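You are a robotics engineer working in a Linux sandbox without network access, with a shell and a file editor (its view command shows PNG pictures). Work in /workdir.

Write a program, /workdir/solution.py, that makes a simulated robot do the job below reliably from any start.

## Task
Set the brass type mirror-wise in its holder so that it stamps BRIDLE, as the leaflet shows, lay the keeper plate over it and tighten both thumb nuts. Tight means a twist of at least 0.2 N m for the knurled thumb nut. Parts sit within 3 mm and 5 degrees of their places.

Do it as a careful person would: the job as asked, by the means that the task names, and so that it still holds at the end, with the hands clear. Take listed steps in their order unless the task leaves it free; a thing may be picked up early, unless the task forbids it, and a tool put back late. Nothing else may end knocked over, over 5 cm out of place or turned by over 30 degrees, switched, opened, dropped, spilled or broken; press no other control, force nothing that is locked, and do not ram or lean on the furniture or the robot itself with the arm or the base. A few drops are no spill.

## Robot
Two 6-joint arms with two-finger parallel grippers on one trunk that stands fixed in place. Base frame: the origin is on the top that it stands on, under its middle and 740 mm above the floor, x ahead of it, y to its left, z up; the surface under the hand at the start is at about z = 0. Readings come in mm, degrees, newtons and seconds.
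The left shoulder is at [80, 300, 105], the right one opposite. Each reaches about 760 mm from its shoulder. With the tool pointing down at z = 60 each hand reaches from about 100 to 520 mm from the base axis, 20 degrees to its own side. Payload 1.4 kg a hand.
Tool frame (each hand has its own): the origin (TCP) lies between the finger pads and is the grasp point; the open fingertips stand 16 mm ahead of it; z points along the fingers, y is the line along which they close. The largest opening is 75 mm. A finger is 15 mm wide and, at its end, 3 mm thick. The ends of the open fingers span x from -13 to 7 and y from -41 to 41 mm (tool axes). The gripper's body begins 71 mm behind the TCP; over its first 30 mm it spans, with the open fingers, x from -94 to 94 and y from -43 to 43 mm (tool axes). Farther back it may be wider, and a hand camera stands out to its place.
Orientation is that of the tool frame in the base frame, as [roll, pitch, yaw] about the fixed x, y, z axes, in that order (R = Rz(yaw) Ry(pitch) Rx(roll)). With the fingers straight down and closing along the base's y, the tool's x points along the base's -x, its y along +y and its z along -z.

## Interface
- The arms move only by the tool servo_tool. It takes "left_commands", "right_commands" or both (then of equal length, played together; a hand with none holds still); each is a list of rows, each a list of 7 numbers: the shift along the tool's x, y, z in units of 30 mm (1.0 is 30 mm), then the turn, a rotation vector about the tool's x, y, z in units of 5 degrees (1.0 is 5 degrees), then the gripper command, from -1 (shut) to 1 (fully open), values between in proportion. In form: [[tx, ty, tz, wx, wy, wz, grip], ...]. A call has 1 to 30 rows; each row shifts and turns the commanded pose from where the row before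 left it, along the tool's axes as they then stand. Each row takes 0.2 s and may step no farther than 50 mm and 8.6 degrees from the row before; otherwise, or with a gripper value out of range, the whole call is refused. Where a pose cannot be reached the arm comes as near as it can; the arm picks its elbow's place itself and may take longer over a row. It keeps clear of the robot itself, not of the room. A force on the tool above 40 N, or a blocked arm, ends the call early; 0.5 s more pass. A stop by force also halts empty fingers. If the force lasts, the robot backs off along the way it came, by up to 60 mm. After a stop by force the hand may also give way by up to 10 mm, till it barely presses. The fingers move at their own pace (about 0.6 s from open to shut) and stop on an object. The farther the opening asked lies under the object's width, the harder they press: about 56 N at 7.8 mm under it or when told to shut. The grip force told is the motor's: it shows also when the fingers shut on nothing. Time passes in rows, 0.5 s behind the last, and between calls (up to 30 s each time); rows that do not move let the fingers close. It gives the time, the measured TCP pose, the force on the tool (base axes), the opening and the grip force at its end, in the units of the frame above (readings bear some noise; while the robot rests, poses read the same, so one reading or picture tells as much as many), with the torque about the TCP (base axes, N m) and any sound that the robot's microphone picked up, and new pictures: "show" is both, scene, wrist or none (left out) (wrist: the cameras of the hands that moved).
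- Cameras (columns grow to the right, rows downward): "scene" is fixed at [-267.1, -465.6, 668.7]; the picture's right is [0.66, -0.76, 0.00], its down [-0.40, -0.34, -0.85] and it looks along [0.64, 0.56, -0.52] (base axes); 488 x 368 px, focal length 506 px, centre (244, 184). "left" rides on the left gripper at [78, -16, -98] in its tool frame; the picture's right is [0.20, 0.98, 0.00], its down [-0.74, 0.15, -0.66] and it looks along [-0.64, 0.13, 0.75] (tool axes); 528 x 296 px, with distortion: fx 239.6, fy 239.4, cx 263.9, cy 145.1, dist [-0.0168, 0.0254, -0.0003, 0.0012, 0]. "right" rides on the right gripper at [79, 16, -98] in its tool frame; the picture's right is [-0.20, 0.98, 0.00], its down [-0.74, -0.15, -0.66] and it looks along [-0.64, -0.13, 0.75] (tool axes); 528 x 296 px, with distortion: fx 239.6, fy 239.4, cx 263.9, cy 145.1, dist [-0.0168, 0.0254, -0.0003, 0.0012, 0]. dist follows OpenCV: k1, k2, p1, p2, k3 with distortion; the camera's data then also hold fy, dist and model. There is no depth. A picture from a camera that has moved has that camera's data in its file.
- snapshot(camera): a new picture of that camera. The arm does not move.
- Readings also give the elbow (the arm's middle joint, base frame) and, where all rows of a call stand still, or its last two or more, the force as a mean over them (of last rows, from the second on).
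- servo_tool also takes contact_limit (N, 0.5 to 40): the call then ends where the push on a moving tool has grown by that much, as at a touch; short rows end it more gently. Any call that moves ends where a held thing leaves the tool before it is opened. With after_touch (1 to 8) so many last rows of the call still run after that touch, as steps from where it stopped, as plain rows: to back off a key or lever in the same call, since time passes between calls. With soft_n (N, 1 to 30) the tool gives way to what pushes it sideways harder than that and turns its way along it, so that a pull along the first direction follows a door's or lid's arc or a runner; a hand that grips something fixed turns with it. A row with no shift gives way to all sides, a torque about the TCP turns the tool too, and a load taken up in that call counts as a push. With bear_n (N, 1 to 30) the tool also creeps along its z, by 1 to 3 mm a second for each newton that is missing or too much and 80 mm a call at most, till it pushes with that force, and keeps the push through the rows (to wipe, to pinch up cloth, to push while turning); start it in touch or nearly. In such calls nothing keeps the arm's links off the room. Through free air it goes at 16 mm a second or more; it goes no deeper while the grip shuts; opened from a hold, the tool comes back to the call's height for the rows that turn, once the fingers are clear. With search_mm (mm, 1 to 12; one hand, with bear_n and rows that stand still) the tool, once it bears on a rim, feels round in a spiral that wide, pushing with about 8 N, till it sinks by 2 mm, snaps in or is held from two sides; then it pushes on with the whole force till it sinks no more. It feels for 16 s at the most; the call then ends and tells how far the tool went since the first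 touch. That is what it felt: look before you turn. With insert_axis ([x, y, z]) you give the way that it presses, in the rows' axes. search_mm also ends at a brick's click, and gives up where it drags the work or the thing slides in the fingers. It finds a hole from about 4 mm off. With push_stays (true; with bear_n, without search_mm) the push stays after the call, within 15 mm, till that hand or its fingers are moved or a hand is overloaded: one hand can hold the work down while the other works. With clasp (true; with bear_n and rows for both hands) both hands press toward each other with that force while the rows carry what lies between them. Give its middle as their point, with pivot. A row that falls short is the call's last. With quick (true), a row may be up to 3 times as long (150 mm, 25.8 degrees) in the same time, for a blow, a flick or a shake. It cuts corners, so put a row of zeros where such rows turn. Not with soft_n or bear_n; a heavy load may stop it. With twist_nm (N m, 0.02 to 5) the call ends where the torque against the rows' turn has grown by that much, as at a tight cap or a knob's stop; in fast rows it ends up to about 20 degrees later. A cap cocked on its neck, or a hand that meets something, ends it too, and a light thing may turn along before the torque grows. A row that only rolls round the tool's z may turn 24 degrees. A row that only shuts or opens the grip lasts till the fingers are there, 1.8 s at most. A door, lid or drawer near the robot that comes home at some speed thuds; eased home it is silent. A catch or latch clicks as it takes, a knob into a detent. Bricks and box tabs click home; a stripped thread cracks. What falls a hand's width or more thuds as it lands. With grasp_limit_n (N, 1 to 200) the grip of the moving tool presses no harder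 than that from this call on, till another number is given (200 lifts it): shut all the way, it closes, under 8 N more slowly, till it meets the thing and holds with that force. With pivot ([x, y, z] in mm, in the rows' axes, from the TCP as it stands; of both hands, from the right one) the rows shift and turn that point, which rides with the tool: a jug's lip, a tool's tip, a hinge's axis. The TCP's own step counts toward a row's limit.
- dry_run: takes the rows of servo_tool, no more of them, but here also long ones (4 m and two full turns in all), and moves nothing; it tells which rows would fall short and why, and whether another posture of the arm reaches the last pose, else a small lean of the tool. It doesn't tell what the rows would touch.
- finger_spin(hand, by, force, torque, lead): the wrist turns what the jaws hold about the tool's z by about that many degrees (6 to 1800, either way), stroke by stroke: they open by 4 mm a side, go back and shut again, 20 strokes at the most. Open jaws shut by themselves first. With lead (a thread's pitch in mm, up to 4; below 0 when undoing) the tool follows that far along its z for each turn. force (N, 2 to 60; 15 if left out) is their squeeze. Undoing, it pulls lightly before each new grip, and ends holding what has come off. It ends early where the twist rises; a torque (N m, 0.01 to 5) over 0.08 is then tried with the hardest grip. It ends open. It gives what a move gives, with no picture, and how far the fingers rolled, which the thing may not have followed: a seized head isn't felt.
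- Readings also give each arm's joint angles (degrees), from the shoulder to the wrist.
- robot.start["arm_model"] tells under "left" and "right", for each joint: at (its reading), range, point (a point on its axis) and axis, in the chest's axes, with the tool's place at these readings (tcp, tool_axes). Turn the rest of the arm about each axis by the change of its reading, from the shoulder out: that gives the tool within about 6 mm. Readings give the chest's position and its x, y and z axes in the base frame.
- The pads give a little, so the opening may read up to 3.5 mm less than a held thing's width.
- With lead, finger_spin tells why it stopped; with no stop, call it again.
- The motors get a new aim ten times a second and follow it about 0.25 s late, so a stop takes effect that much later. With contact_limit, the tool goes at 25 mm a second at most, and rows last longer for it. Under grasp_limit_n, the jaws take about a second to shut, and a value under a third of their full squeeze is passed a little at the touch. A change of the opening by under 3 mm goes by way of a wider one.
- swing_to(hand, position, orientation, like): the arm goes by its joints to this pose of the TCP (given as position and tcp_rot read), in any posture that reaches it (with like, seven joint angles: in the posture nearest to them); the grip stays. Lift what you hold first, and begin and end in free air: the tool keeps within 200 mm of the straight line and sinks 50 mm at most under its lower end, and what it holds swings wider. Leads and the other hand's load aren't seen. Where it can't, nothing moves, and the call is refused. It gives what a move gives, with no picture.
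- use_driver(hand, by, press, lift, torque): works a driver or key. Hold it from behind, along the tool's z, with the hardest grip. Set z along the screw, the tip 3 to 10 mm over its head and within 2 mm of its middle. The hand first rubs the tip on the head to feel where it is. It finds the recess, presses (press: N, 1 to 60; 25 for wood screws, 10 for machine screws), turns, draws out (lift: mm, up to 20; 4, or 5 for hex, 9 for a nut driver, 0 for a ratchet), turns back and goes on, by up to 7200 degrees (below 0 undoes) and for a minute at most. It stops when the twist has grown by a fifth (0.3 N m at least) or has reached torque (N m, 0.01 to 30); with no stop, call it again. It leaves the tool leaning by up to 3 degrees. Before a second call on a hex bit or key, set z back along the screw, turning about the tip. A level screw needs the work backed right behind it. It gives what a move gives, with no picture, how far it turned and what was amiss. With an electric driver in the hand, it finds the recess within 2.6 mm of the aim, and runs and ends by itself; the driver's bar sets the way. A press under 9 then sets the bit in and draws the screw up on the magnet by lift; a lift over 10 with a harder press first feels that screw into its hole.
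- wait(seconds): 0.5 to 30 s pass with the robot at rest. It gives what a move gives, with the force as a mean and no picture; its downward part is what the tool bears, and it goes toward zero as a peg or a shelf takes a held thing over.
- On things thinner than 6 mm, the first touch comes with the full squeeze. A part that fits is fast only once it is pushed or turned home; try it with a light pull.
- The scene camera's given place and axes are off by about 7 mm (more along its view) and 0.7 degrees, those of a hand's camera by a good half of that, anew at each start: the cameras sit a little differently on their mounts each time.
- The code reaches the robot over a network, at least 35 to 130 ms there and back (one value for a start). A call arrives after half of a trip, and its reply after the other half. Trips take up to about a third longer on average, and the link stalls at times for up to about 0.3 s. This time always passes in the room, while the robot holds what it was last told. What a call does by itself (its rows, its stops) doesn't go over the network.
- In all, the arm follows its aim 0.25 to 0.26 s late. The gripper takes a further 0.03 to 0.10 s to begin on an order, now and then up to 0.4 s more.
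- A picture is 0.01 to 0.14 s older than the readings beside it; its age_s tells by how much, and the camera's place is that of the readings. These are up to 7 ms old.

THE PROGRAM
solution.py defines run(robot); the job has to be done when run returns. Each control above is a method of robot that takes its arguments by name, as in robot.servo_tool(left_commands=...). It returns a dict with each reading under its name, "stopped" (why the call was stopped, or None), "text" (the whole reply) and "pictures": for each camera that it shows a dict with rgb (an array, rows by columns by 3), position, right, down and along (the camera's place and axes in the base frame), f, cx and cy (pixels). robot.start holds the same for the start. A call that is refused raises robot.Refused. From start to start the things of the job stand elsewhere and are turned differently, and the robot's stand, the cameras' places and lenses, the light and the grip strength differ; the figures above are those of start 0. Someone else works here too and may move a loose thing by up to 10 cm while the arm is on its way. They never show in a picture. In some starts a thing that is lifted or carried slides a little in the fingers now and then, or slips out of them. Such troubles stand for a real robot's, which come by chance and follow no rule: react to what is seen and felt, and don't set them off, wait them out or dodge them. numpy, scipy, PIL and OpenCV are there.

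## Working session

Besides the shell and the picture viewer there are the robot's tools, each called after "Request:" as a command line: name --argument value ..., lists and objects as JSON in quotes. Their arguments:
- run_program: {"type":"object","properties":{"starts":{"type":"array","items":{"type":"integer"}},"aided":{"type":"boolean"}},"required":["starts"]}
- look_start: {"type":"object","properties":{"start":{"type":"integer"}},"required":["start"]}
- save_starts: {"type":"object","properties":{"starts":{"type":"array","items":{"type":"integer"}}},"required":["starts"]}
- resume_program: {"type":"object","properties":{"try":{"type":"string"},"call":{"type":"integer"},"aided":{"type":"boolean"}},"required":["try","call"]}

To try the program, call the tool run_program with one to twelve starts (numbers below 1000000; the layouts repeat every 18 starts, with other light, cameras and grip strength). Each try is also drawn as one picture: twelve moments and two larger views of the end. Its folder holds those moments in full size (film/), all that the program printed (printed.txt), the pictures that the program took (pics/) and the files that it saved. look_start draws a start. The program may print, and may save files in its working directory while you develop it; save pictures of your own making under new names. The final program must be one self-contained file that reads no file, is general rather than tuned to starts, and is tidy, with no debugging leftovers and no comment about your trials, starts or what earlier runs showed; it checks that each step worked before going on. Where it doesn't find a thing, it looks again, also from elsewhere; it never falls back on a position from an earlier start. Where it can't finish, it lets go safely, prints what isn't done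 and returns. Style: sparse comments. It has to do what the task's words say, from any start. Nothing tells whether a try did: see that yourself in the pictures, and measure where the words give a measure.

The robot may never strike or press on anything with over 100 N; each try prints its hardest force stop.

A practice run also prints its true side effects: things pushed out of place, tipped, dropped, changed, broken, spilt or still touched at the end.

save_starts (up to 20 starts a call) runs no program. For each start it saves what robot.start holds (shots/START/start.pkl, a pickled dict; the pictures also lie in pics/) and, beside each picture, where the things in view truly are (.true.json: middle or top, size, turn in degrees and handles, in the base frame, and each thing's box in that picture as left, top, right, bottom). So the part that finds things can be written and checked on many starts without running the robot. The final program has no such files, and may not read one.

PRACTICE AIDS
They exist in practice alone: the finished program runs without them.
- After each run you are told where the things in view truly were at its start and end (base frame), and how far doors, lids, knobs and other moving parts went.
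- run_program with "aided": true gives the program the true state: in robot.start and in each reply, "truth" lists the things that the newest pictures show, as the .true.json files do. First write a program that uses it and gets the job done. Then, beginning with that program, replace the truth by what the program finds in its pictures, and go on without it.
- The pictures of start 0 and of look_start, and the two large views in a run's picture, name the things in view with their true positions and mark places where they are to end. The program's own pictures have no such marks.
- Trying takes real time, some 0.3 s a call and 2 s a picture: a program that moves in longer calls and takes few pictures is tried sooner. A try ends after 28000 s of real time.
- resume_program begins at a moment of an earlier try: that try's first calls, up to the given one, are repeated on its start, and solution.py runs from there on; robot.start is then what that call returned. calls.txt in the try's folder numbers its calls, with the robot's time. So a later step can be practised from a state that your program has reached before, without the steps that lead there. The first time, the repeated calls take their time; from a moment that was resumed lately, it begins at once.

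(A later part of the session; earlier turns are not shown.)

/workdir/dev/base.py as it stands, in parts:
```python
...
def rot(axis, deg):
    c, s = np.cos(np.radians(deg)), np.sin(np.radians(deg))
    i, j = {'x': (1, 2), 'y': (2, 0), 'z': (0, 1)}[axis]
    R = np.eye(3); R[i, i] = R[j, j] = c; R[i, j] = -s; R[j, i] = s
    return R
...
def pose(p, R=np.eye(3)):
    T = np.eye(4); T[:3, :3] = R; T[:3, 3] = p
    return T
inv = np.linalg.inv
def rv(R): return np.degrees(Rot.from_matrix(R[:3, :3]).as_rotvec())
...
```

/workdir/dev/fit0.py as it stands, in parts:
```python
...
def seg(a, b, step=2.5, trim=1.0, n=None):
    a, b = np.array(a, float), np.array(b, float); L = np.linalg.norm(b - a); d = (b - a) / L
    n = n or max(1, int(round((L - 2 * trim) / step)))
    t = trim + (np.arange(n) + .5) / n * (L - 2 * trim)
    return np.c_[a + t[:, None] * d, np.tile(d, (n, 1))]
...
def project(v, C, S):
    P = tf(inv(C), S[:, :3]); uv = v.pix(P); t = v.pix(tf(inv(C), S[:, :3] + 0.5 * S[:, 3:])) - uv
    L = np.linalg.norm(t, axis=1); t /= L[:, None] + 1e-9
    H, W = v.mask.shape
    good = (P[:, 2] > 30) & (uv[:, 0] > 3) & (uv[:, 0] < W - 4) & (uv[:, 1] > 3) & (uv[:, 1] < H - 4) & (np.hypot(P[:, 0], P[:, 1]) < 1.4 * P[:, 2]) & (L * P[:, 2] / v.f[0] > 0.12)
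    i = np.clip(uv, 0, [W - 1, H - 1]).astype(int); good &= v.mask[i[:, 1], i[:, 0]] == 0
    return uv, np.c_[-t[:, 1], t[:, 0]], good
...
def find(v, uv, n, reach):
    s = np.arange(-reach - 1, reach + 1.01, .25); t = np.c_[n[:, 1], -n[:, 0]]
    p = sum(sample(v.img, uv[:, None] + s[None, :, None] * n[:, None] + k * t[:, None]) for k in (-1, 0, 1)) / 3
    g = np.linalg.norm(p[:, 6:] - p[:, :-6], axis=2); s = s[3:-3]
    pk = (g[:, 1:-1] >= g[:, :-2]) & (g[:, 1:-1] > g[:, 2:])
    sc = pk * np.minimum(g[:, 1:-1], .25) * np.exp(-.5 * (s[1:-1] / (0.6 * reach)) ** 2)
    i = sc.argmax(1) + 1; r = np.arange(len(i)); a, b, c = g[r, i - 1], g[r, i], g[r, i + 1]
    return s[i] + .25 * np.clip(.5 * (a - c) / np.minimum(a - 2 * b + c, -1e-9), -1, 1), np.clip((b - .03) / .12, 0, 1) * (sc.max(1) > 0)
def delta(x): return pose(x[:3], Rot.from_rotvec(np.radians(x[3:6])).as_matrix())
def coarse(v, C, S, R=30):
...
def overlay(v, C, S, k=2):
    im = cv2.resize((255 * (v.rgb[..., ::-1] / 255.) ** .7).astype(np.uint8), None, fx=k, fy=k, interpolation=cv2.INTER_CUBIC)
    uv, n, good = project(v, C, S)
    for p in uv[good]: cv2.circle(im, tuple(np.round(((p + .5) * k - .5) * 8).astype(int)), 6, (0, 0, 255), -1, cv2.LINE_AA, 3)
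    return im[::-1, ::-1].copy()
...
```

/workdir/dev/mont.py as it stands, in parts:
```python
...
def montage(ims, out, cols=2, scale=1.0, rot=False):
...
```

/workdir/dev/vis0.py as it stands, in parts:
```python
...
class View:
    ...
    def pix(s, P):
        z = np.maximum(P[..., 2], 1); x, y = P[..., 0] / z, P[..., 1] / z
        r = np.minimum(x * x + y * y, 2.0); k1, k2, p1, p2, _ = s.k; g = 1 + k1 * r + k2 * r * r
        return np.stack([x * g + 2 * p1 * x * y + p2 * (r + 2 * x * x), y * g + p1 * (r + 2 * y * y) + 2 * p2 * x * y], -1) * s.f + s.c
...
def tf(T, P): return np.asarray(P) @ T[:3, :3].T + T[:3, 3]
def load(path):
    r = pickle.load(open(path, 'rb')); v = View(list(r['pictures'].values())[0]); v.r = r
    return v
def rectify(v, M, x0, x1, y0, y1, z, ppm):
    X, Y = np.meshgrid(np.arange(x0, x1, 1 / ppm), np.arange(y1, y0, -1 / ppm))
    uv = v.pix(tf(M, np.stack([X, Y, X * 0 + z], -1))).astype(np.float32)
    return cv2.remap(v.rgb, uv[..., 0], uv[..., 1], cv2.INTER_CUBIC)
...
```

View /workdir/pics/m.png

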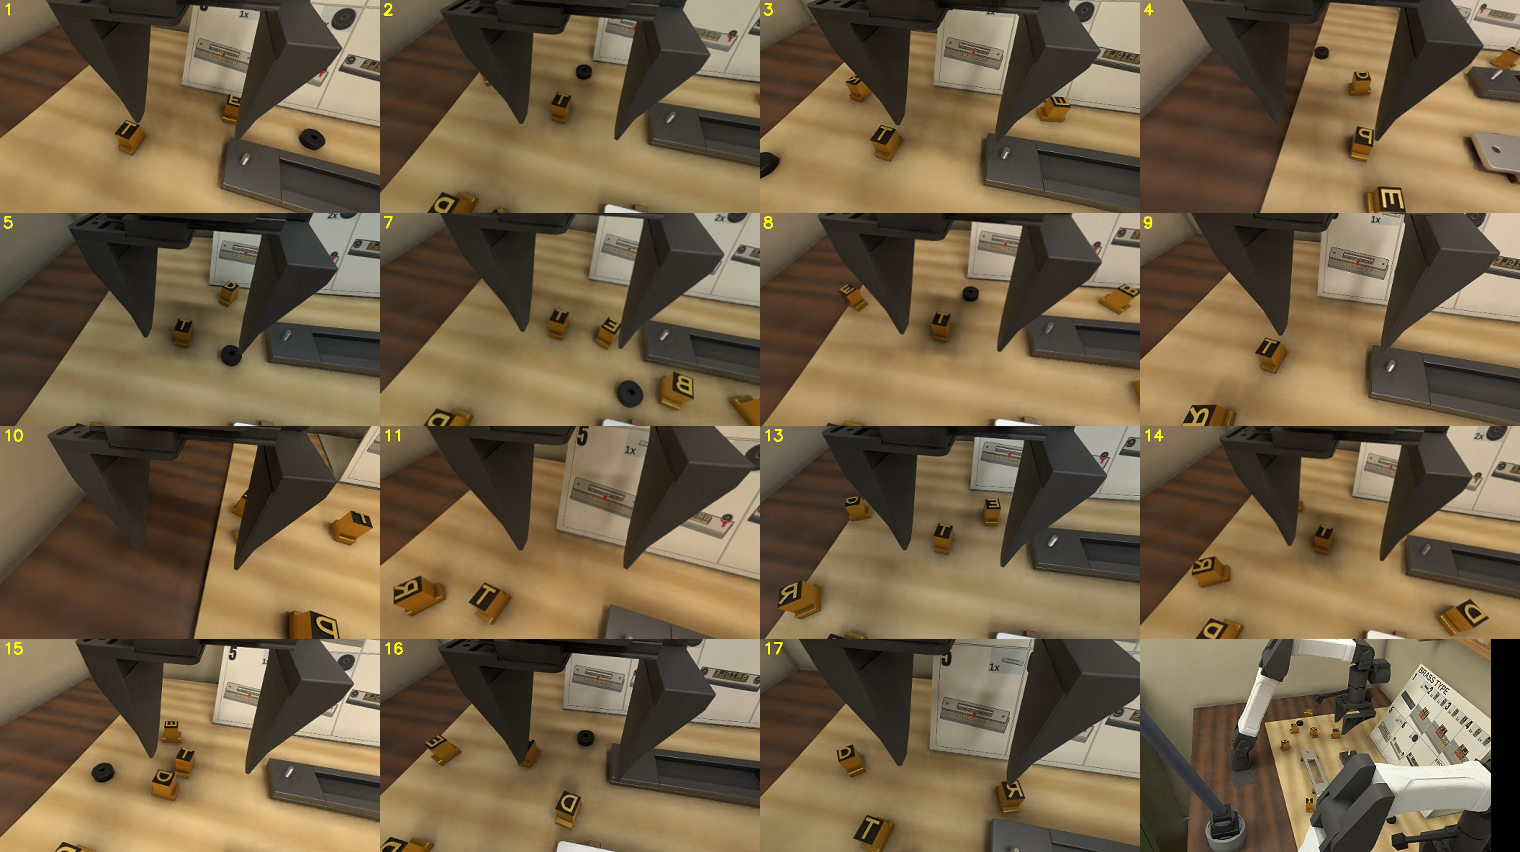

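```bash
cd /workdir/dev; cat > t6.py <<'E'
from fit0 import *
X0 = {1: np.array([[0.2036, -0.7388, -0.6424, 78.5], [0.9791, 0.1536, 0.1337, -16.3], [-0.0001, -0.6562, 0.7546, -98.1], [0.0, 0.0, 0.0, 1.0]])}
F = np.diag([1, -1, 1, 1.]); X0[-1] = F @ X0[1] @ np.diag([-1, 1, 1, 1.])
p = np.array([1.8, 9, 7, -4, 14, 32, -7, -50, 2.0])
def model(p, h):
    P0 = (7, 0, 16); P1 = (7, p[0], 16); P2 = p[1:4]; P3 = (p[4], p[5], -42); P4 = (p[6], 0, 16); P5 = (p[7], p[8], -38)
    S = np.vstack([seg(P1, P2, n=10), seg(P2, P3, n=12, trim=3), seg(P0, P4, n=6), seg(P4, P5, n=16, trim=3), seg(P0, P1, n=2, trim=.5)]); S[:, 1] += h
    return np.vstack([S, S * [1, -1, 1, 1, -1, 1]])
obs = []; M = []
for s in range(18):
    d = pickle.load(open(f'/workdir/shots/{s}/start.pkl', 'rb'))
    for side, sg in (('left', 1), ('right', -1)):
        v = View(d['pictures'][side]); h = d[side + '_gripper_width'] / 2
        v.img = np.log(v.rgb.astype(np.float32) + 10) * .25
        best = (-1, 0)
        for dz in (-8, -4, 0, 4, 8):
            C = coarse(v, X0[sg] @ delta([0, 0, dz, 0, 0, 0]), model(p, h), 24)
            uv, n, good = project(v, C, model(p, h)); d_, w = find(v, uv, n, 2.5)
            if w.sum() > best[0]: best = w.sum(), C
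        C = best[1]; tip = tf(inv(C), [7, 0, 10]); T = X0[sg].copy(); T[:3, 3] = np.array([7, 0, 10]) - T[:3, :3] @ tip
        obs.append((v, h, len(M))); M.append([sg, T])
for k, side in enumerate('lr'):
    for i in (1, 2):
        v = load(f'/workdir/runs/005_start0/{side}{i}.pkl'); v.img = np.log(v.rgb.astype(np.float32) + 10) * .25
        if i == 1: obs.append((v, v.r['last'][v.r['side'] + '_gripper_width'] / 2, k))
for reach in (6, 6, 5, 4, 4, 3, 3, 2, 2, 1.5, 1.5):
    nP = len(p); N = nP + 6 * len(M); H = np.zeros((N, N)); b = np.zeros(N); rs = []
    for v, h, j in obs:
        C = M[j][1]; S = model(p, h); uv, n, good = project(v, C, S)
        d, w = find(v, uv, n, reach); w = good * w / np.sqrt(1 + (d / (reach / 3)) ** 2); rs.append(np.median(abs(d)))
        f = lambda C, P: ((v.pix(tf(inv(C), P[:, :3])) - uv) * n).sum(1)
        J = np.zeros((len(S), N))
        for a in range(nP): J[:, a] = f(C, model(p + np.eye(nP)[a] * .01, h)) / .01
        for a in range(6): J[:, nP + 6 * j + a] = f(C @ delta(np.eye(6)[a] * .01), S) / .01
        J *= w[:, None]; H += J.T @ J; b += J.T @ (w * d)
    for j, (sg, T) in enumerate(M):
        D = inv(X0[sg]) @ T; e = np.r_[D[:3, 3], rv(D)]; W = 1 / np.array([3, 3, 4, .3, .3, .3]) ** 2 * .25; i = nP + 6 * j + np.arange(6)
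        H[i, i] += W; b[i] -= W * e
    x = np.linalg.solve(H + .05 * np.eye(N), b); p += x[:nP]
    for j in range(len(M)): M[j][1] = M[j][1] @ delta(x[nP + 6 * j:][:6])
print(p); print(np.round(rs, 2))
E = np.array([np.r_[(inv(X0[sg]) @ T)[:3, 3], rv(inv(X0[sg]) @ T)] for sg, T in M]); print(E[:6], E.mean(0), E.std(0), abs(E).max(0))
for j in (0, 1): print(M[j][1][:3, 3])
ims = []
for j in (0, 1, 8, 21):
    v, h, _ = obs[j]; C = M[j][1]
    ims.append(overlay(v, C, model(p, h))[:430, 100:960])
montage(ims, '/workdir/pics/m.png', 2, .8)
E
export OMP_NUM_THREADS=1 OPENBLAS_NUM_THREADS=1; python3 t6.py
```

```text
[  2.62   6.84   6.53  -5.07  10.91  36.56  -6.84 -53.57   2.58]
[0.2  0.15 0.19 0.25 0.15 0.15 0.24 0.21 0.23 0.19 0.15 0.16 0.22 0.23 0.13 0.18 0.18 0.24 0.16 0.15 0.23 0.22 0.15 0.17 0.18 0.23 0.14 0.14 0.11 0.22 0.1  0.17 0.28 0.16 0.22 0.19 0.19 0.2 ]
[[-1.46  0.07  1.8  -0.18 -0.19  0.38]
 [ 1.66 -2.33 -0.14  0.02  0.13 -0.02]
 [-1.97 -1.54  2.08  0.16 -0.19 -0.15]
 [ 2.75 -0.62  4.71 -0.    0.06 -0.09]
 [-0.85 -1.24 -3.2   0.05 -0.2   0.22]
 [ 2.47 -4.21  1.89 -0.01  0.19 -0.48]] [ 1.01 -1.5   1.48  0.04 -0.01  0.03] [2.45 1.74 4.62 0.14 0.12 0.23] [ 6.91  5.35 12.32  0.31  0.26  0.49]
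[ 76.99 -17.47 -96.79]
[ 79.97  18.3  -96.68]
```

View /workdir/pics/m.png

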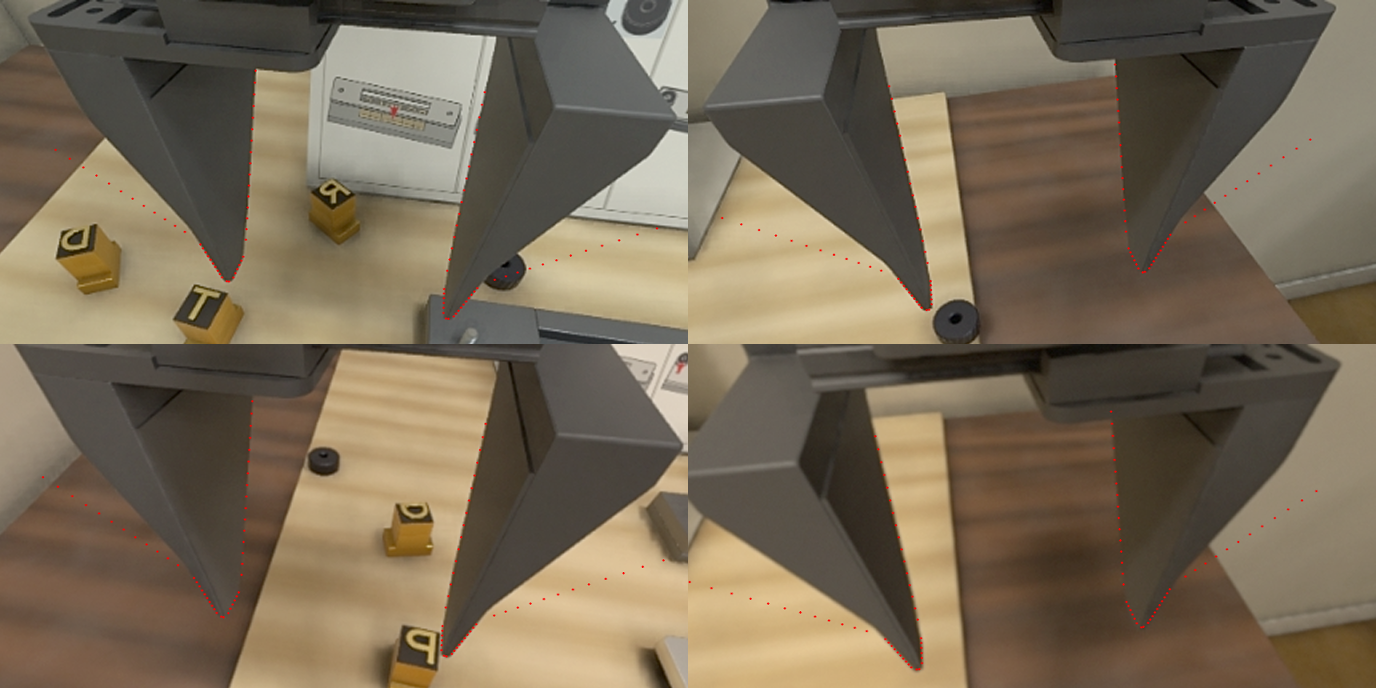

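```bash
cd /workdir/dev; sed -i 's/p = np.array(\[1.8, 9, 7, -4, 14, 32, -7, -50, 2.0\])/p = np.array([2.5, 8, 6.5, -5, 12, 21, -6.8, -53, 2.5])/' t6.py; sed -i 's/^for j in (0, 1): print.*/print(np.mean([T[:3,3]*[1,sg,1] for sg,T in M],0), M[0][1][:3,3], M[1][1][:3,3]); v=obs[0][0]; C=M[0][1]\nfor uv in ((410,21),(470,73),(459,99),(398,66),(362,22),(70,12),(98,66),(135,26),(255,21),(245,44),(212,43)):\n    r=C[:3,:3]@v.ray([527-uv[0],295-uv[1]])[0]; print(uv,[(C[:3,3]+r*(x-C[0,3])\/r[0]).round(0) for x in (15,-10,-45)])/' t6.py; export OMP_NUM_THREADS=1 OPENBLAS_NUM_THREADS=1; python3 t6.py
```

```text
[  2.63   6.98   7.48 -10.83   6.95  20.57  -6.77 -53.16   2.52]
[0.13 0.11 0.1  0.1  0.08 0.08 0.1  0.14 0.14 0.1  0.1  0.08 0.16 0.17 0.08 0.11 0.12 0.13 0.1  0.09 0.13 0.16 0.08 0.09 0.13 0.12 0.11 0.09 0.08 0.18 0.06 0.08 0.11 0.07 0.34 0.11 0.09 0.12]
[[-1.53 -0.1   1.79 -0.25 -0.15  0.37]
 [ 1.77 -2.5  -0.13 -0.04  0.08  0.01]
 [-1.66 -1.67  2.01  0.11 -0.32 -0.21]
 [ 2.62 -0.94  4.72 -0.12  0.12 -0.03]
 [-0.36 -1.36 -3.31 -0.   -0.38  0.16]
 [ 2.45 -4.13  1.8   0.02  0.19 -0.46]] [ 1.12 -1.47  1.47  0.04 -0.05  0.  ] [2.39 1.93 4.69 0.25 0.19 0.25] [ 7.09  5.25 12.19  0.93  0.42  0.61]
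[ 78.61 -16.51 -96.03] [ 77.11 -17.57 -96.69] [ 80.07  18.44 -96.55]
(410, 21) [array([ 15., -38., -76.]), array([-10., -47., -67.]), array([-45., -58., -55.])]
(470, 73) [array([ 15., -57., -65.]), array([-10., -73., -52.]), array([-45., -95., -34.])]
(459, 99) [array([ 15., -59., -57.]), array([-10., -75., -42.]), array([-45., -98., -19.])]
(398, 66) [array([ 15., -40., -65.]), array([-10., -49., -52.]), array([-45., -62., -34.])]
(362, 22) [array([ 15., -28., -75.]), array([-10., -33., -66.]), array([-45., -39., -54.])]
(70, 12) [array([ 15.,  51., -71.]), array([-10.,  78., -61.]), array([-45., 116., -47.])]
(98, 66) [array([ 15.,  52., -55.]), array([-10.,  80., -38.]), array([-45., 119., -15.])]
(135, 26) [array([ 15.,  32., -69.]), array([-10.,  52., -58.]), array([-45.,  79., -43.])]
(255, 21) [array([ 15.,  -3., -73.]), array([-10.,   3., -64.]), array([-45.,  11., -50.])]
(245, 44) [array([ 15.,   0., -67.]), array([-10.,   7., -55.]), array([-45.,  17., -38.])]
(212, 43) [array([ 15.,  10., -66.]), array([-10.,  21., -54.]), array([-45.,  36., -37.])]
```

View /workdir/pics/m.png

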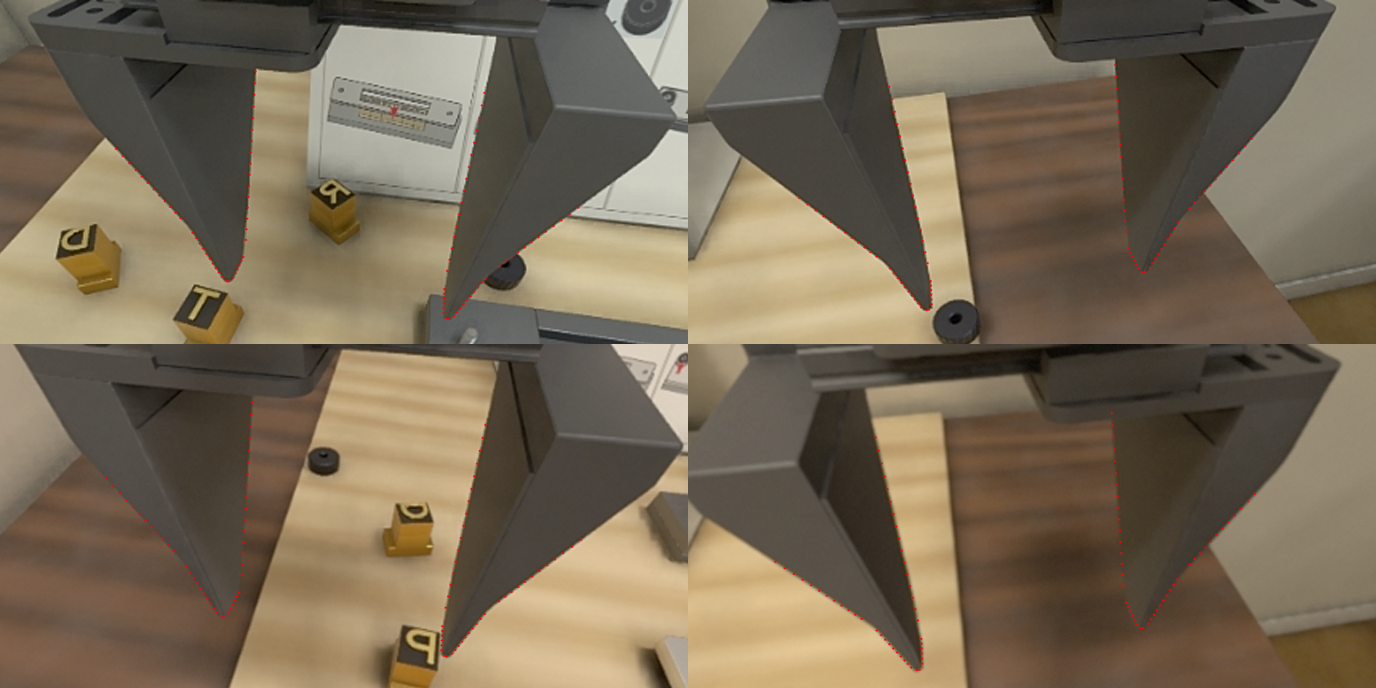

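```bash
cd /workdir/dev; python3 - <<'E'
from fit0 import *
cams, g, dob = pickle.load(open('/workdir/dev/cams0.pkl', 'rb'))
ims=[]
for lean in (60,65):
  for i in (0,7,12):
    v=load(f'/workdir/runs/004_start0/v{i:02d}.pkl')
    T=pose([533,135,9],rot('z',-90)@rot('x',lean))
    im=rectify(v,inv(cams[i])@T,-240,240,-20,130,0,1.1)[...,::-1].copy()
    for x in (-210,0,210): cv2.line(im,(int((x+240)*1.1),0),(int((x+240)*1.1),200),(0,0,255))
    for y in (0,50,100): cv2.line(im,(0,int((130-y)*1.1)),(600,int((130-y)*1.1)),(0,0,255))
    ims.append(im)
montage(ims,'/workdir/pics/m.png',3)
for s in range(18):
    d=pickle.load(open(f'/workdir/shots/{s}/start.pkl','rb'))
    o=[]
    for side in ('left','right'):
        im=cv2.GaussianBlur(d['pictures'][side]['rgb'].astype(np.float32),(0,0),.8)+8
        sat=np.log(im[...,0]/im[...,2]); k=(sat>.3)&(sat<1.0); k&=im[...,1]>np.percentile(im[...,1][k],70)
        w=np.median(sat[k]); o+=[w,np.percentile(sat[k],2)-w,np.percentile(sat[k],98)-w,np.percentile(sat,99.7)-w,np.median(im[...,1][k])]
    print(s,np.array(o))
E
```

```text
0 [  0.4   -0.04   0.12   1.19 165.6    0.49  -0.08   0.08   1.12 165.28]
1 [  0.58  -0.05   0.11   1.11 157.54   0.57  -0.24   0.08   1.15 156.88]
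2 [  0.51  -0.05   0.1    1.17 143.99   0.46  -0.05   0.11   1.23 190.92]
3 [  0.55  -0.04   0.11   1.14 154.55   0.59  -0.21   0.08   0.52 171.18]
4 [  0.53  -0.06   0.1    1.18 159.23   0.56  -0.23   0.09   1.05 166.88]
5 [  0.4   -0.05   0.1    1.03 147.5    0.41  -0.04   0.08   1.18 138.18]
6 [  0.43  -0.05   0.1    0.99 146.48   0.47  -0.05   0.1    1.2  154.92]
7 [  0.49  -0.06   0.11   1.3  143.84   0.55  -0.25   0.12   1.05 193.03]
8 [  0.54  -0.05   0.09   1.22 156.94   0.59  -0.06   0.1    0.93 185.9 ]
9 [  0.56  -0.05   0.12   1.03 156.7    0.58  -0.25   0.1    0.64 158.99]
10 [  0.62  -0.21   0.1    1.25 158.1    0.64  -0.26   0.07   0.52 162.26]
11 [  0.63  -0.33   0.11   1.19 147.     0.56  -0.1    0.08   1.12 180.23]
12 [  0.58  -0.05   0.1    0.97 150.52   0.53  -0.08   0.08   0.9  165.32]
13 [  0.41  -0.05   0.1    1.21 146.82   0.43  -0.05   0.09   0.62 207.64]
14 [  0.59  -0.05   0.11   1.17 149.2    0.58  -0.08   0.1    1.14 198.5 ]
15 [  0.55  -0.05   0.11   1.21 181.91   0.5   -0.06   0.11   1.22 163.74]
16 [  0.5   -0.05   0.11   1.22 143.81   0.6   -0.19   0.1    1.2  137.92]
17 [  0.5   -0.05   0.11   1.04 145.86   0.53  -0.22   0.09   1.15 156.23]
```

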